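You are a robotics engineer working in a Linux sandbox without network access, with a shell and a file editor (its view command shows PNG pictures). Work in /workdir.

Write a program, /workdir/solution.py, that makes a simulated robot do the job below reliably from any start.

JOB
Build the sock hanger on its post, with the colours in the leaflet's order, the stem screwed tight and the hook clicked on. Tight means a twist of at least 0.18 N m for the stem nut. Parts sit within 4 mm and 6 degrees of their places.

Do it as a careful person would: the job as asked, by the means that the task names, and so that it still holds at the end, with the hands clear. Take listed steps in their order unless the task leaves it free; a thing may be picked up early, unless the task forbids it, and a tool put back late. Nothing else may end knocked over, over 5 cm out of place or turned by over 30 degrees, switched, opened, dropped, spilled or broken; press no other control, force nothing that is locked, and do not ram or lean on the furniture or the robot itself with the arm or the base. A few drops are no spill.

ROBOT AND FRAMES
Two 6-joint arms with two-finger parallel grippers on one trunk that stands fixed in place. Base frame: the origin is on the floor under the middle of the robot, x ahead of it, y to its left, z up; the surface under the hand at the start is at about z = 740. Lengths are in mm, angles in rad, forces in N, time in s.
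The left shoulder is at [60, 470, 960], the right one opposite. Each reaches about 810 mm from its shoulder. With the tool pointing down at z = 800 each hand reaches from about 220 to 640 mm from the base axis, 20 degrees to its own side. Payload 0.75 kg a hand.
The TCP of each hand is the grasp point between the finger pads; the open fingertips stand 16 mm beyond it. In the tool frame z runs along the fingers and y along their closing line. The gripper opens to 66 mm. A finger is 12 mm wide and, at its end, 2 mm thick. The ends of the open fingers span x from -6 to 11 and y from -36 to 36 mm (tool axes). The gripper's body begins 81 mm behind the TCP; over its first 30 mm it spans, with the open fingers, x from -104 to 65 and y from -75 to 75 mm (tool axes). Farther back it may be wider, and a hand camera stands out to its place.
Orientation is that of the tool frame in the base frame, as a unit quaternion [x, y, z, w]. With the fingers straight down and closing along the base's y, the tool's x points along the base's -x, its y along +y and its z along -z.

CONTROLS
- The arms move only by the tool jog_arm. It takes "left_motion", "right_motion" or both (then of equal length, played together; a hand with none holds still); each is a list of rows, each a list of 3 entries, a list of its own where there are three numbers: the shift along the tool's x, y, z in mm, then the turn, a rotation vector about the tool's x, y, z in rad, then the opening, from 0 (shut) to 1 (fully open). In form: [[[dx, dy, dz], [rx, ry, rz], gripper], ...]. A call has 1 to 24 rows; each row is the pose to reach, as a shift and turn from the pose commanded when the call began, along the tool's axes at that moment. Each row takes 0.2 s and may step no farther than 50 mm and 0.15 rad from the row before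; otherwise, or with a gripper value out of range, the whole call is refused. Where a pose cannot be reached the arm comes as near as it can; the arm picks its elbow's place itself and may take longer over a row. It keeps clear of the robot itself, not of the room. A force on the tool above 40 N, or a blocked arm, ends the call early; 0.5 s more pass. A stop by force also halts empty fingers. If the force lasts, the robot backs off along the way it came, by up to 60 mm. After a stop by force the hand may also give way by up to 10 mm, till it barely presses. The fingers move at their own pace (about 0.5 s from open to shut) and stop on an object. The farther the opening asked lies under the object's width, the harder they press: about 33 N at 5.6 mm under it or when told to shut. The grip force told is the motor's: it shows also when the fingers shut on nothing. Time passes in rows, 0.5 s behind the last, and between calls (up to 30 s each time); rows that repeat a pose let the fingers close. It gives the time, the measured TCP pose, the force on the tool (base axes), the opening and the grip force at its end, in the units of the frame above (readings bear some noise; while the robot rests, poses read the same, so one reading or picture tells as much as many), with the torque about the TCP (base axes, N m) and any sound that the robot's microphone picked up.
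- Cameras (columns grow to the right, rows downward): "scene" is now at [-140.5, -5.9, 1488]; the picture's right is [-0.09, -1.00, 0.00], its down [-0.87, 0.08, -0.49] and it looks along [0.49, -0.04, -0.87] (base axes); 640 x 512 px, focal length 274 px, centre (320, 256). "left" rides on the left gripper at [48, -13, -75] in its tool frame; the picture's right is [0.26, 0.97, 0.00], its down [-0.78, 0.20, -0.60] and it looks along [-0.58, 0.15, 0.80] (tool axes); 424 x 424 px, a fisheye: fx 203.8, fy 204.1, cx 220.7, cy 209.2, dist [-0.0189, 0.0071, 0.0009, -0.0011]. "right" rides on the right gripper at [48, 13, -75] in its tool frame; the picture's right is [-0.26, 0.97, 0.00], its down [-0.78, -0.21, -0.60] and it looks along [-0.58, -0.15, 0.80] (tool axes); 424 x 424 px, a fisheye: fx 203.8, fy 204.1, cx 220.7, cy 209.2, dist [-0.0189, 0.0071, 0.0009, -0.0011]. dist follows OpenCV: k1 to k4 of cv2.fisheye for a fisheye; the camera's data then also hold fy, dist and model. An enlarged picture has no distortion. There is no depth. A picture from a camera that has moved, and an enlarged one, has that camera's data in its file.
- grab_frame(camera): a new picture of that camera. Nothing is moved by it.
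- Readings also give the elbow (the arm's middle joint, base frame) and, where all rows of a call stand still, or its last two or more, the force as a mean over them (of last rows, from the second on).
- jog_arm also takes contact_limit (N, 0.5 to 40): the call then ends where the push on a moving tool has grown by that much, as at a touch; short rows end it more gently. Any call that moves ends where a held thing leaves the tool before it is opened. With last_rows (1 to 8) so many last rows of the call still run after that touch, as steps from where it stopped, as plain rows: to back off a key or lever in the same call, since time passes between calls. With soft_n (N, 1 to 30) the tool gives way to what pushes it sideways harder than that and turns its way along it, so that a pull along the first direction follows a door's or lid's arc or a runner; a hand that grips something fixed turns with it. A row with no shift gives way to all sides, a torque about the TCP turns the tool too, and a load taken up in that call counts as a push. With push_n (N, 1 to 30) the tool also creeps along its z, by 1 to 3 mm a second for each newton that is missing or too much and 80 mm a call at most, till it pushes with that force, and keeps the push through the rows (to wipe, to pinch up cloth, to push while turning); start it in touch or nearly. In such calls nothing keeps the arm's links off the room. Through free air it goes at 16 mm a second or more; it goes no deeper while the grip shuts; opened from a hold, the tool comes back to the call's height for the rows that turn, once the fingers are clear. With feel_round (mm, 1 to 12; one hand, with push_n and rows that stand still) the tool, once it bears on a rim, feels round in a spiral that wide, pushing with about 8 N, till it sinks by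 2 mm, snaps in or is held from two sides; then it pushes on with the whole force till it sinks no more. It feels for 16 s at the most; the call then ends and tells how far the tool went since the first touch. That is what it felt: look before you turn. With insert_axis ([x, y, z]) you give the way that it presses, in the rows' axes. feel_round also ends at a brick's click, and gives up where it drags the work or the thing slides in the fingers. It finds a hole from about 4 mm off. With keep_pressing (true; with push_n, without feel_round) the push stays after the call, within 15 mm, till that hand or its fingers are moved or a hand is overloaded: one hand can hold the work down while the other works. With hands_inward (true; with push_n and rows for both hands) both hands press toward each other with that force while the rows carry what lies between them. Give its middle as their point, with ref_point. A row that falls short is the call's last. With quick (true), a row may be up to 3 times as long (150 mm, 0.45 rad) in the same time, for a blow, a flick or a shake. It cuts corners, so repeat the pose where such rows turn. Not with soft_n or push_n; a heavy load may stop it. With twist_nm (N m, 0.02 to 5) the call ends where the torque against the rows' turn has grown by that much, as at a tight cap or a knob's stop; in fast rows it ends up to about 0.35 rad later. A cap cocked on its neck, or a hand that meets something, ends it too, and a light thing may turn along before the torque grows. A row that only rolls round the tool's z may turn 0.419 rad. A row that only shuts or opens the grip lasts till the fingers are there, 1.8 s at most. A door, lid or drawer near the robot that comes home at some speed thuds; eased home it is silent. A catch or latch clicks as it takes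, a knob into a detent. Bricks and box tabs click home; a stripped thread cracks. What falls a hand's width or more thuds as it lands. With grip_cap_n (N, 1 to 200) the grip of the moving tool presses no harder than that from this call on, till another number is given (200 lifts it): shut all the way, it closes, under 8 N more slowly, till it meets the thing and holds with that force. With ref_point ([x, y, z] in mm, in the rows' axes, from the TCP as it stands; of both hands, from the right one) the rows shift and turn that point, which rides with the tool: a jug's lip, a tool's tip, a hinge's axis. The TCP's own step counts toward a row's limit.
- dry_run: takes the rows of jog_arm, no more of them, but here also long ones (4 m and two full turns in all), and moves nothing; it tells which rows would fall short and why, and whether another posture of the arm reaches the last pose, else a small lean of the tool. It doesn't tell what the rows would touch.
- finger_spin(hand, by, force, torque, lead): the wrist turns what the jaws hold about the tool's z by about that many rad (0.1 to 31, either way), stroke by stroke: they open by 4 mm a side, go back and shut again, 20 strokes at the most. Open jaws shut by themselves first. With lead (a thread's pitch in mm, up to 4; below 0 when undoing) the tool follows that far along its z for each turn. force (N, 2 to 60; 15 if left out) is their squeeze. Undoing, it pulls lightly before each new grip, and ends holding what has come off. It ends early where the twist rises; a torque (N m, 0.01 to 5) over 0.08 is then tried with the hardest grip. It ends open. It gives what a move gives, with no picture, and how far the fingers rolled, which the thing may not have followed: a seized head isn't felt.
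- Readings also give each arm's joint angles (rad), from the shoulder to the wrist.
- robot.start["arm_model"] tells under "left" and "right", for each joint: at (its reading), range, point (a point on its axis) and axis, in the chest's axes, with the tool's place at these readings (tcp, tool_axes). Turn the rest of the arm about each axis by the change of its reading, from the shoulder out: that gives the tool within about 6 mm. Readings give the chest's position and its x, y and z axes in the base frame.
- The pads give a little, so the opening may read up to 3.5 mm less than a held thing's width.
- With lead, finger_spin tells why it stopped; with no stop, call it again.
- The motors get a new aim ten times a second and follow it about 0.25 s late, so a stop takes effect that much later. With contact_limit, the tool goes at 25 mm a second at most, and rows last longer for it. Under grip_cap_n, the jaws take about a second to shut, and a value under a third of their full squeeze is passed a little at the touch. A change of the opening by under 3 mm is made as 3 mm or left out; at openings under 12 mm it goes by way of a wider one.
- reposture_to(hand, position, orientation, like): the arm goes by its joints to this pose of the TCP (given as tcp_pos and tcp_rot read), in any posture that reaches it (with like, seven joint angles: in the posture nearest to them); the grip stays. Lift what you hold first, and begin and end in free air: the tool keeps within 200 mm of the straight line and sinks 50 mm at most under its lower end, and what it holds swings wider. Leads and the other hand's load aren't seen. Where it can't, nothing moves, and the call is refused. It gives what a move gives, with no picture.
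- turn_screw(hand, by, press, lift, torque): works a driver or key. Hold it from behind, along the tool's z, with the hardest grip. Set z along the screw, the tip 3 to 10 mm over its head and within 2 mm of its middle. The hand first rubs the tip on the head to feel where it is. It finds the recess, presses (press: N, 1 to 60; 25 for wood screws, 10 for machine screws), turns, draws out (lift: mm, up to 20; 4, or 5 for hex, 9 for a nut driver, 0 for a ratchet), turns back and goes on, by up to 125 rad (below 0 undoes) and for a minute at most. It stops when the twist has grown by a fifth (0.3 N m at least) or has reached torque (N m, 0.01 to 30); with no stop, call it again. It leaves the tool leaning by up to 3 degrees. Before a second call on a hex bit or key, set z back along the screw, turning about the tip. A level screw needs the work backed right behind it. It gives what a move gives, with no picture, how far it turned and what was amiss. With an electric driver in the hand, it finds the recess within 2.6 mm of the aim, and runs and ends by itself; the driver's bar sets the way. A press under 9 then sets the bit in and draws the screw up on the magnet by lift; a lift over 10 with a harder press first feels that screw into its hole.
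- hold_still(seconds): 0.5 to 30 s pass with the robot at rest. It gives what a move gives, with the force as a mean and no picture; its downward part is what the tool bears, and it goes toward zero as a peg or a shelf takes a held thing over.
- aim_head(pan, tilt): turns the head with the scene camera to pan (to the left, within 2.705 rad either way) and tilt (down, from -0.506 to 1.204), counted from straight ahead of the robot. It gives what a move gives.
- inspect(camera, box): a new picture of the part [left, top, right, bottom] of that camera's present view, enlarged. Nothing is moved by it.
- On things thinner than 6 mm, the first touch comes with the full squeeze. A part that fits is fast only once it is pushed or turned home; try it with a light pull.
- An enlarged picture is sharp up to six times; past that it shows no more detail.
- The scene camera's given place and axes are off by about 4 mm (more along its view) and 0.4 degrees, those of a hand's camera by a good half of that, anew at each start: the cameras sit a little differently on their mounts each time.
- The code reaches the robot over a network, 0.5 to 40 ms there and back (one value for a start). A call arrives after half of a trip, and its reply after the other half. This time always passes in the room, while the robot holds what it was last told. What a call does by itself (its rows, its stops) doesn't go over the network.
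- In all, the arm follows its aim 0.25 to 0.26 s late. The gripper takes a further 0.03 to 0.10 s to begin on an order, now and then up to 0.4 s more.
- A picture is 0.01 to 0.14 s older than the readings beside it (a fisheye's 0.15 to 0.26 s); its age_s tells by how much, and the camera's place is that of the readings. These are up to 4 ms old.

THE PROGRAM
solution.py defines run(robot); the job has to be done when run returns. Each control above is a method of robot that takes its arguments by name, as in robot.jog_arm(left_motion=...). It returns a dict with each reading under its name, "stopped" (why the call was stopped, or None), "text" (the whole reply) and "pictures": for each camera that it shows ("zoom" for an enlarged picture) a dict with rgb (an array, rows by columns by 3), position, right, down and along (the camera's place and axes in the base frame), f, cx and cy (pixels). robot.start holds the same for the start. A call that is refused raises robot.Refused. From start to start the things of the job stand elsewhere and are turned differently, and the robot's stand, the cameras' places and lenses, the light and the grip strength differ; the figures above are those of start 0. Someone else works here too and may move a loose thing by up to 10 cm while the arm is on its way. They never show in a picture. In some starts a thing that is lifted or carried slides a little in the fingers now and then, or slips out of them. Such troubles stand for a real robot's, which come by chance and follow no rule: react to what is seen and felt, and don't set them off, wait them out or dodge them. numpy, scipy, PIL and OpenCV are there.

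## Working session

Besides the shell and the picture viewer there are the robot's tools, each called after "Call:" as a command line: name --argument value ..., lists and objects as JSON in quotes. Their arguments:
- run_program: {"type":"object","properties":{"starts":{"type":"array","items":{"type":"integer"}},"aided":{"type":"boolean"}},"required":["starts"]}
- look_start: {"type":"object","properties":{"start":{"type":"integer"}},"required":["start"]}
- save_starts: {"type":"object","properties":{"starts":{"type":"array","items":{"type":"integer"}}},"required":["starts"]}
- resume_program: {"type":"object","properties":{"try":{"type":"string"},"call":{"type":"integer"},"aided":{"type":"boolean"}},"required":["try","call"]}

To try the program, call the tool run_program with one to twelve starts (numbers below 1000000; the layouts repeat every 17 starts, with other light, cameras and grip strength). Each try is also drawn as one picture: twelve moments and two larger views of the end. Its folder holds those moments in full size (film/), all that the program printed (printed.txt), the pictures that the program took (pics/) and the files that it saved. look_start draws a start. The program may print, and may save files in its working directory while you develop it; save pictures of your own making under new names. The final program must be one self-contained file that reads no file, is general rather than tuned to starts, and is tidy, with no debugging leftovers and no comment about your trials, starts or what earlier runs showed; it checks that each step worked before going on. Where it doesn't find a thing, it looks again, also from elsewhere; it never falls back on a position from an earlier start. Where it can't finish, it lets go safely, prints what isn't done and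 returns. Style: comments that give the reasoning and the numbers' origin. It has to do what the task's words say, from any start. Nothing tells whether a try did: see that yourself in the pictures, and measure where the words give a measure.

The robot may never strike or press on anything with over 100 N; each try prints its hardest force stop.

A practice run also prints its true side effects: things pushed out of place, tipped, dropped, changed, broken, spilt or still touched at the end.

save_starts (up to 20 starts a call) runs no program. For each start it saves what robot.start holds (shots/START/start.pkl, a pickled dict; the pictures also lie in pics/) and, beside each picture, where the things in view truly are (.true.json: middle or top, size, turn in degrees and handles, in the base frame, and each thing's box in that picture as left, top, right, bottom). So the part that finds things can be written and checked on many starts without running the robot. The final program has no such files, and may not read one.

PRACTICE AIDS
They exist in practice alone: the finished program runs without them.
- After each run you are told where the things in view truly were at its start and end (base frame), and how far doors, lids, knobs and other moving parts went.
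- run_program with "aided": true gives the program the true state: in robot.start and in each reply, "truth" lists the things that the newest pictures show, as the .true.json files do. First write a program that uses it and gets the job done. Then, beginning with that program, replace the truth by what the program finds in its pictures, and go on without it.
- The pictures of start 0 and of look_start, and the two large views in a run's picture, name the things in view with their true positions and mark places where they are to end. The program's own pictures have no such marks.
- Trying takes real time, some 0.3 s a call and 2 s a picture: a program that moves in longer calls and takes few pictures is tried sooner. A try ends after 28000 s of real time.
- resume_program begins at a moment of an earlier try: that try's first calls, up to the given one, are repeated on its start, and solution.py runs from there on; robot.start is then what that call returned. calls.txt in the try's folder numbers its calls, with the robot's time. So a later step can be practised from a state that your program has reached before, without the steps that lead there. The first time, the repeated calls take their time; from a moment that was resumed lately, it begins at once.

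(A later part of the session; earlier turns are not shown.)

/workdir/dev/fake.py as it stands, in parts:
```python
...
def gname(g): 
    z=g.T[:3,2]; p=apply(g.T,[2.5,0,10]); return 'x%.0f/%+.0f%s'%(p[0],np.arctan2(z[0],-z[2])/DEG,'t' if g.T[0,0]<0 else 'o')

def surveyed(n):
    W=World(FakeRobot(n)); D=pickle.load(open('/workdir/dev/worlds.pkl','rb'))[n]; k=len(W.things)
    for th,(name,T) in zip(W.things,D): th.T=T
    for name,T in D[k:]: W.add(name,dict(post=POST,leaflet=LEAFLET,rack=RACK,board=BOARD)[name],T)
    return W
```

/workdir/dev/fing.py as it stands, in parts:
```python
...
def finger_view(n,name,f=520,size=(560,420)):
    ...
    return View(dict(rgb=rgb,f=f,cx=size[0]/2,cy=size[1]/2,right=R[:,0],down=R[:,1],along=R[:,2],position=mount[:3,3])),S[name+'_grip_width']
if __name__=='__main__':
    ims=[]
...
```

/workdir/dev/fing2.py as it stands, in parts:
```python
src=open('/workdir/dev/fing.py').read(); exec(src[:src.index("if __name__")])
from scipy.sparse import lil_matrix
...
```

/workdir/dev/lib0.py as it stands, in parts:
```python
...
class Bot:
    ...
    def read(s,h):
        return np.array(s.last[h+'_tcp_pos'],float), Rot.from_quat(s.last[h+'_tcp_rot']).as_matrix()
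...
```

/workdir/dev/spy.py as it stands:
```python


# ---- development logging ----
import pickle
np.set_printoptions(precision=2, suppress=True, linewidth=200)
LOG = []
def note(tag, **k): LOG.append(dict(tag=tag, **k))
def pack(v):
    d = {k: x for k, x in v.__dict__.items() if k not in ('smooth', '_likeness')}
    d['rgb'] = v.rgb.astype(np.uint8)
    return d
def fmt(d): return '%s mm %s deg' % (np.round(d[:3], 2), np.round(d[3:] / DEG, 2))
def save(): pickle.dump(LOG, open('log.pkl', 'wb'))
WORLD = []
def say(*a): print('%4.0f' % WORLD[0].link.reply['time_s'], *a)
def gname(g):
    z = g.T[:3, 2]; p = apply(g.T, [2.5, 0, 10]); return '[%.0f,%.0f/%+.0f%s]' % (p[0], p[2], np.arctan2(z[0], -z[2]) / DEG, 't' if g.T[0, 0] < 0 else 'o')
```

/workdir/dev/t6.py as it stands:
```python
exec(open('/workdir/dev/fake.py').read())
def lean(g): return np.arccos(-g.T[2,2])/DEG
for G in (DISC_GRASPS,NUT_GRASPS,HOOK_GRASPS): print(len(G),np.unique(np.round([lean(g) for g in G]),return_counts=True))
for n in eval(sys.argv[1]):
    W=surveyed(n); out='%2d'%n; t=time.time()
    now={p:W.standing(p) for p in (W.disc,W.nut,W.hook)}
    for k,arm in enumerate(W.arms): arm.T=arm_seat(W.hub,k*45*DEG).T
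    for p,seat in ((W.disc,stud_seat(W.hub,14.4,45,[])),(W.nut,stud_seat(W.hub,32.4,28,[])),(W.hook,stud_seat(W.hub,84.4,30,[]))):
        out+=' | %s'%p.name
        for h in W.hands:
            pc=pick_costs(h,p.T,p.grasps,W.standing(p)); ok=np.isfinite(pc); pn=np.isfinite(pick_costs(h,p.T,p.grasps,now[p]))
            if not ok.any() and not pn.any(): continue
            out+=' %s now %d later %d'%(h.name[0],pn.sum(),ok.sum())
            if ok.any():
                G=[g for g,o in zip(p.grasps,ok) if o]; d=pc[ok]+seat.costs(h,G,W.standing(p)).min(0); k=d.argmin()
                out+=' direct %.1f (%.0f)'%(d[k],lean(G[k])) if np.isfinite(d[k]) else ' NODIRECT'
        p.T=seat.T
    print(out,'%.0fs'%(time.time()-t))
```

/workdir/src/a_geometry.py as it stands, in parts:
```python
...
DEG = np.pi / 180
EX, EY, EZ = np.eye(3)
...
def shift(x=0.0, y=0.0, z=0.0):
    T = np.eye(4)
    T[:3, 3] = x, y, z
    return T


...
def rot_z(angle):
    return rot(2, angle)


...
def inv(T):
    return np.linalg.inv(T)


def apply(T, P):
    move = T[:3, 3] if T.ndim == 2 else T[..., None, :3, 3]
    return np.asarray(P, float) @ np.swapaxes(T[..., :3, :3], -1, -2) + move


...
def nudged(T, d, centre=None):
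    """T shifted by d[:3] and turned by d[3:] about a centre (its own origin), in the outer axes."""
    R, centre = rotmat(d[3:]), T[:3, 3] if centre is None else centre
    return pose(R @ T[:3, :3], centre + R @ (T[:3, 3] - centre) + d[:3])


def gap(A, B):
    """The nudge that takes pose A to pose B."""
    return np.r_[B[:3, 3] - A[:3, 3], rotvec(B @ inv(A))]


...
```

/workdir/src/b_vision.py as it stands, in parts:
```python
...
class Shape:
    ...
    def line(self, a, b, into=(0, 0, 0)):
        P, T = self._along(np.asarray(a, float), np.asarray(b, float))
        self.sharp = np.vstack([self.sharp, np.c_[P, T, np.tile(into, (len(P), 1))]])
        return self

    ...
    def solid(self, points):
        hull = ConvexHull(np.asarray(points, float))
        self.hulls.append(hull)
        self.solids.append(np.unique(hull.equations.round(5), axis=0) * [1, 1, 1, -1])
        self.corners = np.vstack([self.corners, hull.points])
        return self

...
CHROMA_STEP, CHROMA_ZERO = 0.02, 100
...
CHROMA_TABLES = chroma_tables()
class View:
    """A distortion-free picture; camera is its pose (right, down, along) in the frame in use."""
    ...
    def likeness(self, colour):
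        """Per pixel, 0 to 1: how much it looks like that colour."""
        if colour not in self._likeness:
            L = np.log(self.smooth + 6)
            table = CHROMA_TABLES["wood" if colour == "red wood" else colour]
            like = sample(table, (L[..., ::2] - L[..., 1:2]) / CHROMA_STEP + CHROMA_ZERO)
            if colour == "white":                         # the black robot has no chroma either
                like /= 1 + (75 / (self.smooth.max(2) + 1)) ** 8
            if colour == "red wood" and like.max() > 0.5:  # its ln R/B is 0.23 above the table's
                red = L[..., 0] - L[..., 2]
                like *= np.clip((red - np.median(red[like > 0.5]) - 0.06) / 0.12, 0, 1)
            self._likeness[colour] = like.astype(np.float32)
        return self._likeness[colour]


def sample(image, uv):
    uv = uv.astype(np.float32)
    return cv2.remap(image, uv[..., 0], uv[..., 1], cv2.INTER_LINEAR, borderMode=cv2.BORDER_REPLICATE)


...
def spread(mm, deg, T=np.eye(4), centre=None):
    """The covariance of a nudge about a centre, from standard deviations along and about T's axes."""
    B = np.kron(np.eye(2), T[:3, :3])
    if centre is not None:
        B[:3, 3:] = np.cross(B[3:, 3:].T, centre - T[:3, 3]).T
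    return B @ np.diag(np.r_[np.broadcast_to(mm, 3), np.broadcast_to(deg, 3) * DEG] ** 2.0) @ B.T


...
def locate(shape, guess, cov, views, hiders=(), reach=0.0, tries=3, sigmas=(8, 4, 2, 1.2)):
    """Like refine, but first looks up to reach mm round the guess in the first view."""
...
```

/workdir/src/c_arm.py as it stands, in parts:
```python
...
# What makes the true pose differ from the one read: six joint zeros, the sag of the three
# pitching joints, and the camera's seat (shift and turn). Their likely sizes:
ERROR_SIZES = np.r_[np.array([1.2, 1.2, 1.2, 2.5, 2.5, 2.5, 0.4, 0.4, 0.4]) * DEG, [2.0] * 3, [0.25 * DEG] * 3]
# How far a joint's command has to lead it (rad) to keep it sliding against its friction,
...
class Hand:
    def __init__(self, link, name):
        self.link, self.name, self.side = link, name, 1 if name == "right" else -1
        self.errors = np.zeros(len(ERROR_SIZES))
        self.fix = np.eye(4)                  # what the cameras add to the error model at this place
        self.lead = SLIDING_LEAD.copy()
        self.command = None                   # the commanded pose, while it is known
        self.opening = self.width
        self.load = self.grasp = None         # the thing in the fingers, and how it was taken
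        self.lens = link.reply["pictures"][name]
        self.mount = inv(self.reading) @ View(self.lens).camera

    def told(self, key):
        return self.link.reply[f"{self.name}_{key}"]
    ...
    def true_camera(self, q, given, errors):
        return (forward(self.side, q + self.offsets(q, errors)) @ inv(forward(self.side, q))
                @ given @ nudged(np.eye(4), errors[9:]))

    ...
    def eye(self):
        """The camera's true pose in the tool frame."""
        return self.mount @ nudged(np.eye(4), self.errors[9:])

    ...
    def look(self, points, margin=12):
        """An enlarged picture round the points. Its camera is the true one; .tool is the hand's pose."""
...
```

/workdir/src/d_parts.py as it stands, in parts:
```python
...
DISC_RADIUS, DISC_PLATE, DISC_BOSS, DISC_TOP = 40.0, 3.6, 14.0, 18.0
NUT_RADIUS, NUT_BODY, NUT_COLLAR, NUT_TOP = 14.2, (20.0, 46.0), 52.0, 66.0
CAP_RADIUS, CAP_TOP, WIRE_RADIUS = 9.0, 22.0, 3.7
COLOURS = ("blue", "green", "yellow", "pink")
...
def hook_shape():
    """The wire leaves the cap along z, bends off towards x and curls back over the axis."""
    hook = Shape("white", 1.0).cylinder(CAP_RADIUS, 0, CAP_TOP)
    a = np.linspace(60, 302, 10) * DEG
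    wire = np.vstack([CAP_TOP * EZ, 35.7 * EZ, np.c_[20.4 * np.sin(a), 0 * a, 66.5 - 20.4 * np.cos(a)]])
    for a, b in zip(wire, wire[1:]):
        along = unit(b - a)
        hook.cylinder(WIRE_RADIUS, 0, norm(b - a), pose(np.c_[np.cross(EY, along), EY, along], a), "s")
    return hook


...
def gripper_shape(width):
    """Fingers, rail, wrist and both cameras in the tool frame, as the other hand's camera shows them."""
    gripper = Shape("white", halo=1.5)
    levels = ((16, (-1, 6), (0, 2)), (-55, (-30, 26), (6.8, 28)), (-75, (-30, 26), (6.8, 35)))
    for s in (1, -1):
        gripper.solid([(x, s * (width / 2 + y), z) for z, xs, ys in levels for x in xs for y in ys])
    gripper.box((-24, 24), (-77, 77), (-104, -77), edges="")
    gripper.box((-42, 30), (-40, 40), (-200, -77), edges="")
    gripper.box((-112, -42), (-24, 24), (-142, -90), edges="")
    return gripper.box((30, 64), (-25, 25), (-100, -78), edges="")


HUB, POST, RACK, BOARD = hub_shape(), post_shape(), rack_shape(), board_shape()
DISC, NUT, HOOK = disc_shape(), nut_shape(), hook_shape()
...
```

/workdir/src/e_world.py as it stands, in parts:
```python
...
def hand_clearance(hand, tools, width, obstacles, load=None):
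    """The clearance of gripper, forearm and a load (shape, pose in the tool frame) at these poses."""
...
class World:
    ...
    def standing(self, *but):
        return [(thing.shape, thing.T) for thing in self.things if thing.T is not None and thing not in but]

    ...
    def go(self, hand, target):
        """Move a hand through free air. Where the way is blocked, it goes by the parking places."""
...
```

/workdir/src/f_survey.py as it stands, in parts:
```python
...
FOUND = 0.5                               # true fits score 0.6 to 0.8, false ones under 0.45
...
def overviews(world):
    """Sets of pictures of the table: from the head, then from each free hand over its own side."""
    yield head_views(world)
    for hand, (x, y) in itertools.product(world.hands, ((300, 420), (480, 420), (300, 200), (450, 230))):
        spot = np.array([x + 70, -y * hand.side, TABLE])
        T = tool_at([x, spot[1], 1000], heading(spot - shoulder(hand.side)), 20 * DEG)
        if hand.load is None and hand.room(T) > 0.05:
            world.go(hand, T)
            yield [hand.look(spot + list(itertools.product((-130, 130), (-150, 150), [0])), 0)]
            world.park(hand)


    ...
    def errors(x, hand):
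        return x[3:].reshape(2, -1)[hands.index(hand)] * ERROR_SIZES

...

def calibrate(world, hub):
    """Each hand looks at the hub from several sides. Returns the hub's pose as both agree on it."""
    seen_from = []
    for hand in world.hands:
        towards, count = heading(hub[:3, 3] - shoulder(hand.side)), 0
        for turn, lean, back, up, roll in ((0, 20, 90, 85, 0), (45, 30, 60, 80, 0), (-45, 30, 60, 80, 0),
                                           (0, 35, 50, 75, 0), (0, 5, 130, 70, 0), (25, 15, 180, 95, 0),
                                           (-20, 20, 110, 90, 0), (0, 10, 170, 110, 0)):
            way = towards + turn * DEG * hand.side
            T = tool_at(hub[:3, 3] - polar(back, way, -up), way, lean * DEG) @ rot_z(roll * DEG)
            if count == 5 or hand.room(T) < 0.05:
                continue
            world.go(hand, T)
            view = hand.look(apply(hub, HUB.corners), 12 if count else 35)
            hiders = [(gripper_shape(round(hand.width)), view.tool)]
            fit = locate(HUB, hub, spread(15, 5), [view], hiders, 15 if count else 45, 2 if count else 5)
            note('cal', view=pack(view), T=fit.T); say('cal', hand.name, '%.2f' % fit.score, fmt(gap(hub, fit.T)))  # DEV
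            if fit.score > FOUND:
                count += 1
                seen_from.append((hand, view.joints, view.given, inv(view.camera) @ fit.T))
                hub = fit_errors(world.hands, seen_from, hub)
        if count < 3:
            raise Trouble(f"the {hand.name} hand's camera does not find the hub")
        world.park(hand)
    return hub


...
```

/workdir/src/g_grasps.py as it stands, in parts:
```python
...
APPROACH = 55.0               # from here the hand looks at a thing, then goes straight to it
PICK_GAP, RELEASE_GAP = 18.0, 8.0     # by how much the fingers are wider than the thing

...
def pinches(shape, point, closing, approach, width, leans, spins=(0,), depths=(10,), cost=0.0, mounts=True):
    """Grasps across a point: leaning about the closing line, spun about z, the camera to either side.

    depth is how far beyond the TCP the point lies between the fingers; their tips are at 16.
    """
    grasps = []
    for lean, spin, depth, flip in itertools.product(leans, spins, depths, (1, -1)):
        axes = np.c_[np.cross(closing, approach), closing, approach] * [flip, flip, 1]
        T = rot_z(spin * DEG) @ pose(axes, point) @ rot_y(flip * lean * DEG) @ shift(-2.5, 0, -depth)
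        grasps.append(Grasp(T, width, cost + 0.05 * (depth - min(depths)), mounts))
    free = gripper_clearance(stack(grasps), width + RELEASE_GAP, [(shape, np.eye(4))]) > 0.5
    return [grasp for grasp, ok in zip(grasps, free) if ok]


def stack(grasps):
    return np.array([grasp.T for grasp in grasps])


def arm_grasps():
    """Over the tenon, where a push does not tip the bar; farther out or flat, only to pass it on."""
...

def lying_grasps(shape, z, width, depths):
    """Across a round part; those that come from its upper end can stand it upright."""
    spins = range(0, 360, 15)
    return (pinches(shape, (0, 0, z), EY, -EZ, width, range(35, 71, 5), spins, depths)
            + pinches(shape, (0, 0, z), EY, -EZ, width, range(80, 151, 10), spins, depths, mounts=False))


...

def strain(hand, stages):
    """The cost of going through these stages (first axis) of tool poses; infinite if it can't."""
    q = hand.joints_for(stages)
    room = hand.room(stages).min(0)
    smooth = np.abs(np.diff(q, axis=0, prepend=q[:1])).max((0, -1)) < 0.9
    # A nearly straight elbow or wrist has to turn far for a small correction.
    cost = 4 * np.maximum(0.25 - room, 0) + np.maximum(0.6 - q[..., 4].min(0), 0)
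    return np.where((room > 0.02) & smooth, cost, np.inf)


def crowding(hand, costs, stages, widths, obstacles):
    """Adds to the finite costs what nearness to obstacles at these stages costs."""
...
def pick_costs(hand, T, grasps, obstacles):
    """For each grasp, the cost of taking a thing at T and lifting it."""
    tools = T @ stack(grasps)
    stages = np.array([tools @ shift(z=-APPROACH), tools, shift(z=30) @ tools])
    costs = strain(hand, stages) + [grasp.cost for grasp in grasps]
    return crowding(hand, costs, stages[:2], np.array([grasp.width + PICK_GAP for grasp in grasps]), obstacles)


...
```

View /workdir/pics/m.png

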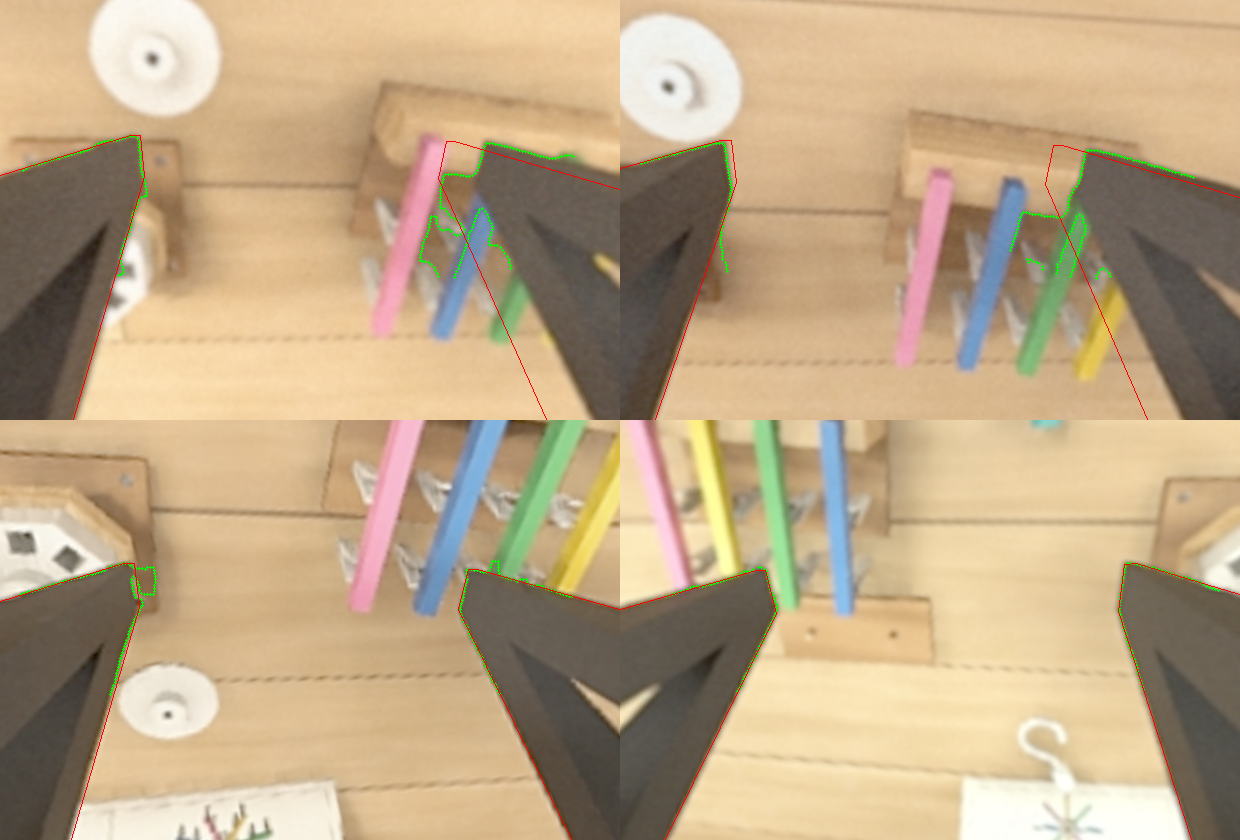

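```bash
cd /workdir && python3 - <<'E'
s=open('src/b_vision.py').read()
old=s[s.index('            L = np.log(self.smooth + 6)\n'):s.index('            if colour == "red wood" and')]
new='''            L = np.log(self.smooth + 6)
            dark = 1 / (1 + (self.smooth.max(2) / 75) ** 8)
            table = CHROMA_TABLES[{"red wood": "wood", "black": "white"}.get(colour, colour)]
            like = sample(table, (L[..., ::2] - L[..., 1:2]) / CHROMA_STEP + CHROMA_ZERO)
            if colour in ("white", "black"):              # neither has a chroma
                like = like * (1 - dark) if colour == "white" else dark
'''
s=s.replace(old,new)
open('src/b_vision.py','w').write(s)

s=open('src/d_parts.py').read()
s=s.replace("levels = ((16, (-1, 6), (0, 2)),","levels = ((16, (-1.4, 8), (0, 2)),")
s=s.replace('''HUB, POST, RACK, BOARD =''','''def fingertip_shape(width):
    """The last 25 mm of both fingers, exactly enough to tell how the hand's own camera sits."""
    tips = Shape("black", 0.8)
    for s in (1, -1):
        end, root = ([(x, s * (width / 2 + y), z) for x in xs for y in ys[::int(np.sign(x))]]
                     for z, xs, ys in ((15.5, (-1.4, 8), (0, 2)), (-9.5, (-10.1, 12.3), (2.4, 15))))
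        for k in range(4):
            tips.line(end[k - 1], end[k]).line(end[k], root[k])
        tips.solid(end + root)
    return tips


HUB, POST, RACK, BOARD =''')
open('src/d_parts.py','w').write(s)

s=open('src/c_arm.py').read()
s=s.replace("[2.0] * 3, [0.25 * DEG] * 3]","[0.7] * 3, [0.25 * DEG] * 3]").replace("# pitching joints, and the camera's seat (shift and turn). Their likely sizes:","# pitching joints, and what the fingertips leave unknown of the camera's seat (shift and turn).\n# Their likely sizes:")
s=s.replace("""        self.mount = inv(self.reading) @ View(self.lens).camera
""","""        self.mount = inv(self.reading) @ View(self.lens).camera
        self.seat = np.zeros(6)               # the camera's nudge on its mount, as the fingertips show it
""")
s=s.replace("@ given @ nudged(np.eye(4), errors[9:]))","@ given @ nudged(np.eye(4), self.seat + errors[9:]))").replace("return self.mount @ nudged(np.eye(4), self.errors[9:])","return self.mount @ nudged(np.eye(4), self.seat + self.errors[9:])")
open('src/c_arm.py','w').write(s)

s=open('src/f_survey.py').read()
s=s.replace('''def calibrate(world, hub):''','''def seat_camera(hand):
    """Where the hand's camera sees its own fingertips tells how it sits on its mount."""
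    tips = fingertip_shape(hand.width)
    view = hand.look(apply(hand.at, tips.corners), 8)
    fit = locate(tips, view.tool, spread(2.5, 0.1), [view], reach=8)
    note('tips', view=pack(view), T=fit.T); say('tips', hand.name, '%.2f' % fit.score, fmt(gap(np.eye(4), inv(view.tool) @ fit.T)))  # DEV
    if fit.score > FOUND:
        hand.seat[:3] = (view.tool - fit.T)[:3, 3] @ view.camera[:3, :3]


def calibrate(world, hub):''')
s=s.replace('''            world.go(hand, T)
            view = hand.look(apply(hub, HUB.corners)''','''            if not hand.seat.any():
                seat_camera(hand)
            world.go(hand, T)
            view = hand.look(apply(hub, HUB.corners)''')
s=s.replace('''        for turn, lean, back, up, roll in ((0, 20, 90, 85, 0), (45, 30, 60, 80, 0), (-45, 30, 60, 80, 0),
                                           (0, 35, 50, 75, 0), (0, 5, 130, 70, 0), (25, 15, 180, 95, 0),
                                           (-20, 20, 110, 90, 0), (0, 10, 170, 110, 0)):''','''        for turn, lean, back, up in ((0, 20, 90, 85), (45, 30, 60, 80), (-45, 30, 60, 80), (0, 35, 50, 75),
                                     (0, 5, 130, 70), (25, 15, 180, 95), (-20, 20, 110, 90), (0, 10, 170, 110)):''').replace("way, lean * DEG) @ rot_z(roll * DEG)","way, lean * DEG)")
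open('src/f_survey.py','w').write(s)

s=open('src/g_grasps.py').read()
s=s.replace("shift(-2.5, 0, -depth)","shift(-3, 0, -depth)")
a=s.index('def lying_grasps'); b=s.index('def strain')
s=s[:a]+'''# Nut and hook lie with their x or y upright. A grasp from their upper end can stand them up; by
# the others they are only laid down anew. Where a part is thin, the tool can also lean sideways.
STANDING_LEANS, OTHER_LEANS = range(35, 71, 5), range(80, 151, 10)


def nut_grasps():
    spins = np.arange(-24, 25, 6)
    return (pinches(NUT, (0, 0, 33), EY, -EZ, 2 * NUT_RADIUS, STANDING_LEANS, spins, (7, 11))
            + pinches(NUT, (0, 0, 33), EY, -EZ, 2 * NUT_RADIUS, OTHER_LEANS, spins, (7, 11), mounts=False)
            + pinches(NUT, (0, 0, 60), EY, -EZ, 7.8, range(40, 111, 10), range(-50, 51, 10), (11,), 1, False))


def hook_grasps():
    grasps = []
    for up in (1, -1):
        spins = 90 * up + np.arange(-12, 13, 6)
        grasps += pinches(HOOK, (0, 0, 12), EY, -EZ, 2 * CAP_RADIUS, STANDING_LEANS, spins, (11, 13))
        grasps += pinches(HOOK, (0, 0, 12), EY, -EZ, 2 * CAP_RADIUS, OTHER_LEANS, spins, (11, 13), mounts=False)
        for angle, (leans, depth) in itertools.product(np.arange(50, 281, 15) * DEG, (
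                ((-15, 0, 15), 13.5), ((-30, 30), 15), ((-50, -40, 40, 50), 16.5))):
            out = np.array([np.sin(angle), 0, -np.cos(angle)])
            grasps += pinches(HOOK, LOOP_MIDDLE * EZ + LOOP_RADIUS * out, out, up * EY, 2 * WIRE_RADIUS,
                              leans, depths=(depth,), cost=1.5, mounts=False)
    return grasps


ARM_GRASPS, NUT_GRASPS, HOOK_GRASPS = arm_grasps(), nut_grasps(), hook_grasps()
DISC_GRASPS = pinches(DISC, (0, 0, 13), EY, -EZ, 2 * DISC_BOSS, range(0, 51, 5), range(0, 360, 10))


'''+s[b:]
open('src/g_grasps.py','w').write(s)
s=open('src/d_parts.py').read()
s=s.replace("CAP_RADIUS, CAP_TOP, WIRE_RADIUS = 9.0, 22.0, 3.7","CAP_RADIUS, CAP_TOP, WIRE_RADIUS, LOOP_RADIUS, LOOP_MIDDLE = 9.0, 22.0, 3.7, 20.4, 66.5")
s=s.replace("    wire = np.vstack([CAP_TOP * EZ, 35.7 * EZ, np.c_[20.4 * np.sin(a), 0 * a, 66.5 - 20.4 * np.cos(a)]])","    wire = np.vstack([CAP_TOP * EZ, 35.7 * EZ, LOOP_MIDDLE * EZ + LOOP_RADIUS * np.c_[np.sin(a), 0 * a, -np.cos(a)]])")
open('src/d_parts.py','w').write(s)
E
sed -i 's/\[2.5, 0, 10\]/[3, 0, 10]/' dev/spy.py; sed -i 's/\[2.5,0,10\]/[3,0,10]/' dev/fake.py
cat > dev/t8.py <<'E'
src=open('/workdir/dev/fing.py').read(); exec(src[:src.index("if __name__")])
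R=[]
for n in range(34):
    for name in ('left','right'):
        v,w=finger_view(n,name,450,(560,420)); f=locate(fingertip_shape(w),np.eye(4),spread(2.5,0.1),[v],reach=8); R.append([f.score,*f.T[:3,3]])
R=np.array(R); print(R[:,0].round(2)); print(R.mean(0),R.std(0)); print(R[:6])
E
python3 dev/t8.py; python3 dev/t6.py 'range(17)'; grep -h -A0 -o '"name": "swivel hook"[^}]*' shots/{2,7,11,14,0}/pics/000_scene.true.json;  grep -h -A0 -o '"name": "peg board"[^}]*' shots/{2,7,11,14}/pics/*.true.json
```

```text
[0.72 0.66 0.59 0.68 0.71 0.75 0.64 0.63 0.43 0.68 0.62 0.69 0.67 0.6  0.59 0.45 0.6  0.7  0.68 0.62 0.62 0.49 0.66 0.69 0.58 0.67 0.66 0.67 0.58 0.49 0.51 0.49 0.68 0.64 0.44 0.63 0.71 0.64 0.62
 0.69 0.65 0.68 0.72 0.63 0.7  0.64 0.53 0.61 0.7  0.73 0.7  0.72 0.55 0.59 0.65 0.7  0.67 0.72 0.66 0.74 0.73 0.68 0.6  0.55 0.73 0.59 0.73 0.73]
[ 0.64  0.03 -0.09  0.53] [0.08 2.39 1.55 2.32]
[[ 0.72 -1.1   0.57  2.49]
 [ 0.66  1.05  0.96 -2.32]
 [ 0.59 -0.25  1.84  3.97]
 [ 0.68  3.79 -0.78 -1.1 ]
 [ 0.71  2.79 -0.73  0.37]
 [ 0.75  0.76 -1.18  2.21]]
792 (array([ 0.,  5., 10., 15., 20., 25., 30., 35., 40., 45., 50.]), array([72, 72, 72, 72, 72, 72, 72, 72, 72, 72, 72]))
686 (array([ 35.,  40.,  45.,  50.,  55.,  60.,  65.,  70.,  80.,  90., 100., 110., 120., 130., 140., 150.]), array([36, 47, 36, 47, 36, 47, 36, 58, 58, 58, 47, 36, 36, 36, 36, 36]))
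964 (array([ 35.,  40.,  45.,  50.,  55.,  60.,  61.,  62.,  63.,  65.,  66.,  67.,  70.,  71.,  73.,  75.,  76.,  78.,  79.,  80.,  81.,  84.,  85.,  87.,  88.,  89.,  90.,  91.,  92.,  93.,  95.,  96.,
        99., 100., 101., 102., 104., 105., 107., 109., 110., 113., 114., 117., 118., 119., 120., 126., 130., 134., 140., 150.]), array([ 24,  40,  40,  40,  40,  48,   8,   4,   8,  40,   4,   8,  40,   4,   4,  16,  12,   8,   8,  48,   4,   4,   8,   4,   4,   4, 104,   4,   4,   4,   8,   4,   4,  48,   8,   8,  12,  16,
         4,   4,  40,   8,   4,   8,   4,  12,  48,   6,  44,   2,  44,  40]))
 0 | disc l now 47 later 0 | stem nut | hook r now 13 later 2 NODIRECT 0s
 1 | disc l now 462 later 553 direct 0.5 (20) | stem nut | hook r now 81 later 0 4s
 2 | disc l now 218 later 231 direct 0.5 (40) | stem nut | hook r now 38 later 0 2s
 3 | disc l now 196 later 19 direct 1.1 (40) r now 424 later 32 direct 0.5 (50) | stem nut | hook r now 13 later 0 3s
 4 | disc l now 233 later 29 direct 0.7 (40) | stem nut | hook r now 104 later 104 direct 0.8 (70) 1s
 5 | disc l now 145 later 1 direct 1.9 (50) | stem nut | hook r now 30 later 6 NODIRECT 1s
 6 | disc l now 180 later 204 direct 0.5 (20) | stem nut | hook r now 88 later 34 NODIRECT 2s
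 7 | disc l now 120 later 27 direct 0.9 (35) | stem nut | hook r now 6 later 6 NODIRECT 1s
 8 | disc l now 44 later 44 direct 1.1 (35) | stem nut | hook r now 16 later 22 direct 1.5 (55) 1s
 9 | disc l now 400 later 509 direct 0.5 (40) | stem nut | hook r now 11 later 11 NODIRECT 2s
10 | disc l now 68 later 0 | stem nut | hook r now 52 later 14 NODIRECT 1s
11 | disc l now 302 later 283 direct 0.5 (15) | stem nut | hook r now 8 later 9 NODIRECT 3s
12 | disc l now 410 later 493 direct 0.5 (0) | stem nut | hook l now 1 later 0 r now 18 later 0 13s
13 | disc l now 44 later 5 direct 1.4 (50) | stem nut | hook r now 15 later 15 direct 1.8 (55) 1s
14 | disc l now 338 later 0 r now 319 later 0 | stem nut | hook r now 4 later 9 direct 1.5 (70) 4s
15 | disc l now 327 later 507 direct 0.7 (40) | stem nut | hook 2s
16 | disc l now 35 later 62 direct 1.0 (35) | stem nut | hook r now 48 later 1 direct 2.3 (45) 1s
"name": "swivel hook", "centre": [520.0, -223.0, 749.0], "size": [49.0, 18.0, 91.0], "yaw": 39.0, "tilt": 89, "foot_top_z": [733.0, 766.0], "box": [312, 222, 332, 240]
--
"name": "swivel hook", "centre": [532.0, -313.0, 753.0], "size": [49.0, 18.0, 91.0], "yaw": -39.0, "tilt": 103, "foot_top_z": [733.0, 772.0], "box": [385, 209, 407, 227]
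--
"name": "swivel hook", "centre": [572.0, -201.0, 753.0], "size": [49.0, 18.0, 91.0], "yaw": 87.0, "tilt": 85, "foot_top_z": [739.0, 767.0], "box": [356, 187, 368, 207]
--
"name": "swivel hook", "centre": [575.0, -275.0, 751.0], "size": [49.0, 18.0, 91.0], "yaw": -128.0, "tilt": 101, "foot_top_z": [733.0, 769.0], "box": [367, 207, 382, 222]
--
"name": "swivel hook", "centre": [652.0, -121.0, 747.0], "size": [49.0, 18.0, 91.0], "yaw": -64.0, "tilt": 95, "foot_top_z": [734.0, 760.0], "box": [323, 161, 340, 179]
"name": "peg board", "centre": [509.0, -330.0, 751.0], "size": [150.0, 70.0, 23.0], "yaw": -102.0, "tilt": 0, "foot_top_z": [740.0, 763.0], "box": [34, 141, 62, 163]
--
"name": "peg board", "centre": [509.0, -330.0, 751.0], "size": [150.0, 70.0, 23.0], "yaw": -102.0, "tilt": 0, "foot_top_z": [740.0, 763.0], "box": [176, 152, 251, 186]
--
"name": "peg board", "centre": [509.0, -330.0, 751.0], "size": [150.0, 70.0, 23.0], "yaw": -102.0, "tilt": 0, "foot_top_z": [740.0, 763.0], "box": [330, 218, 375, 236]
--
"name": "peg board", "centre": [606.0, -196.0, 751.0], "size": [150.0, 70.0, 23.0], "yaw": -78.0, "tilt": 0, "foot_top_z": [740.0, 763.0]
--
"name": "peg board", "centre": [606.0, -196.0, 751.0], "size": [150.0, 70.0, 23.0], "yaw": -78.0, "tilt": 0, "foot_top_z": [740.0, 763.0], "box": [178, 213, 248, 254]
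--
"name": "peg board", "centre": [606.0, -196.0, 751.0], "size": [150.0, 70.0, 23.0], "yaw": -78.0, "tilt": 0, "foot_top_z": [740.0, 763.0], "box": [339, 183, 381, 202]
```

```bash
cd /workdir && python3 - <<'E'
s=open('src/g_grasps.py').read()
s=s.replace("    spins = np.arange(-24, 25, 6)\n","    spins = np.arange(156, 205, 6)\n").replace("range(40, 111, 10), range(-50, 51, 10), (11,)","range(40, 111, 10), range(130, 231, 10), (11,)")
s=s.replace("PICK_GAP, RELEASE_GAP = 18.0, 8.0","PICK_GAP, RELEASE_GAP = 14.0, 8.0")
s=s.replace("""    return crowding(hand, costs, stages[:2], np.array([grasp.width + PICK_GAP for grasp in grasps]), obstacles)""","""    widths = np.array([grasp.width + PICK_GAP for grasp in grasps])
    return crowding(hand, costs, shift(z=2) @ stages[:2], widths, obstacles)    # a tip may brush the table""")
open('src/g_grasps.py','w').write(s)
E
python3 dev/t6.py 'range(17)' | tail -17
```

```text
 0 | disc l now 49 later 0 | stem nut l now 7 later 1 NODIRECT r now 155 later 22 direct 0.8 (60) | hook r now 18 later 2 NODIRECT 1s
 1 | disc l now 469 later 562 direct 0.5 (20) | stem nut l now 13 later 4 NODIRECT r now 242 later 60 NODIRECT | hook r now 118 later 0 5s
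 2 | disc l now 219 later 231 direct 0.5 (40) | stem nut r now 141 later 38 direct 0.9 (60) | hook r now 137 later 17 NODIRECT 3s
 3 | disc l now 197 later 13 direct 1.7 (40) r now 426 later 33 direct 0.5 (50) | stem nut r now 21 later 22 direct 2.5 (65) | hook r now 61 later 0 3s
 4 | disc l now 240 later 42 direct 0.6 (30) | stem nut r now 40 later 41 direct 1.7 (70) | hook r now 231 later 231 direct 0.6 (70) 2s
 5 | disc l now 146 later 1 direct 1.3 (50) | stem nut r now 85 later 85 direct 1.8 (70) | hook r now 86 later 33 NODIRECT 1s
 6 | disc l now 186 later 208 direct 0.5 (20) | stem nut r now 272 later 8 direct 1.9 (50) | hook r now 110 later 43 NODIRECT 3s
 7 | disc l now 122 later 5 direct 0.9 (30) | stem nut | hook r now 64 later 75 direct 1.6 (70) 1s
 8 | disc l now 44 later 47 direct 1.1 (35) | stem nut | hook r now 78 later 110 direct 0.9 (55) 1s
 9 | disc l now 402 later 511 direct 0.5 (40) | stem nut r now 280 later 314 direct 0.4 (50) | hook r now 35 later 35 NODIRECT 3s
10 | disc l now 73 later 0 | stem nut r now 308 later 319 direct 0.4 (70) | hook l now 2 later 0 r now 120 later 29 NODIRECT 2s
11 | disc l now 306 later 284 direct 0.5 (15) | stem nut r now 223 later 286 direct 0.4 (70) | hook r now 32 later 38 NODIRECT 5s
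12 | disc l now 425 later 500 direct 0.5 (0) | stem nut l now 138 later 1 NODIRECT r now 131 later 31 NODIRECT | hook l now 16 later 0 r now 93 later 4 NODIRECT 14s
13 | disc l now 45 later 5 direct 1.0 (50) | stem nut r now 43 later 13 NODIRECT | hook r now 113 later 113 direct 1.2 (55) 1s
14 | disc l now 345 later 0 r now 325 later 0 | stem nut r now 85 later 74 direct 1.7 (50) | hook r now 19 later 55 direct 1.1 (65) 4s
15 | disc l now 342 later 507 direct 0.7 (40) | stem nut r now 45 later 15 NODIRECT | hook r now 1 later 1 NODIRECT 2s
16 | disc l now 35 later 66 direct 1.0 (35) | stem nut l now 1 later 0 r now 88 later 0 | hook r now 106 later 15 NODIRECT 3s
```

```bash
cd /workdir && python3 - <<'E'
s=open('src/g_grasps.py').read()
s=s.replace("""            + pinches(NUT, (0, 0, 60), EY""","""            + pinches(NUT, (0, 0, 8), EY, -EZ, 21.8, range(70, 151, 10), range(144, 217, 6), (12,), 0.7, False)
            + pinches(NUT, (0, 0, 61), EY""").replace("7.8, range(40, 111, 10), range(130, 231, 10), (11,)","7.8, range(40, 131, 10), range(130, 231, 10), (12,)")
open('src/g_grasps.py','w').write(s)
E
cat > dev/t8.py <<'E'
exec(open('/workdir/dev/fake.py').read())
def lean(g): return np.arccos(-g.T[2,2])/DEG
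for n,name in ((7,'nut'),(8,'nut'),(15,'hook'),(0,'hook'),(3,'nut')):
    W=surveyed(n); p=getattr(W,name); print(n,name,p.T[:3,3],p.T[:3,2])
    for h in W.hands:
        tools=p.T@stack(p.grasps); st=np.array([tools @ shift(z=-APPROACH), tools, shift(z=30) @ tools]); ok=np.nonzero(np.isfinite(strain(h,st)))[0]
        pc=pick_costs(h,p.T,p.grasps,W.standing(p))
        print('  ',h.name,len(ok),np.isfinite(pc).sum(),pc.min())
        if len(ok):
            R=[]
            for k in ok:
                c=[(hand_clearance(h,shift(z=2)@st[:2,k],p.grasps[k].width+PICK_GAP,[(t.shape,t.T)]).min(),t.name) for t in W.things if t is not p and t.T is not None]
                R.append((round(min(c)[0],1),min(c)[1],round(p.grasps[k].width),round(lean(p.grasps[k])),round(np.arcsin(tools[k,2,1])/DEG)))
            print('     ',[tuple(map(str,r)) for r in sorted(R)[::-1][:5]])
E
python3 dev/t8.py
```

```text
7 nut [584.89 -47.3  753.96] [ 0.95 -0.32 -0.01]
   left 0 0 inf
   right 31 8 1.8874807678947612
      [('3.0', 'furniture', '22', '120', '18'), ('1.9', 'furniture', '22', '110', '-24'), ('1.7', 'furniture', '22', '110', '24'), ('1.2', 'furniture', '22', '120', '24'), ('0.9', 'furniture', '22', '130', '24')]
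8 nut [617.82  60.62 753.18] [ 0.93  0.37 -0.01]
   left 13 0 inf
      [('-1.5', 'furniture', '22', '100', '36'), ('-2.1', 'furniture', '22', '110', '-36'), ('-3.4', 'hub', '22', '110', '-30'), ('-4.0', 'hub', '22', '110', '36'), ('-7.9', 'hub', '22', '110', '30')]
   right 0 0 inf
15 hook [ 717.28 -336.83  750.05] [-0.01 -1.   -0.09]
   left 0 0 inf
   right 10 1 3.2315267423907548
      [('0.4', 'furniture', '7', '107', '-4'), ('0.1', 'furniture', '7', '107', '4'), ('-0.5', 'furniture', '7', '100', '4'), ('-0.8', 'furniture', '7', '78', '-5'), ('-0.9', 'furniture', '7', '92', '5')]
0 hook [693.91 -99.61 749.29] [-0.9  -0.43 -0.06]
   left 0 0 inf
   right 18 18 2.257513193782297
      [('3.8', 'furniture', '7', '60', '-2'), ('3.7', 'furniture', '7', '61', '-1'), ('3.5', 'furniture', '7', '63', '0'), ('3.5', 'furniture', '7', '63', '0'), ('3.4', 'furniture', '7', '60', '2')]
3 nut [ 744.67 -388.35  752.66] [-0.42 -0.91  0.  ]
   left 0 0 inf
   right 80 31 1.7056012849807052
      [('5.0', 'furniture', '8', '80', '20'), ('4.9', 'furniture', '8', '80', '-20'), ('4.5', 'furniture', '8', '70', '20'), ('4.3', 'furniture', '8', '70', '-20'), ('4.1', 'furniture', '8', '60', '20')]
```

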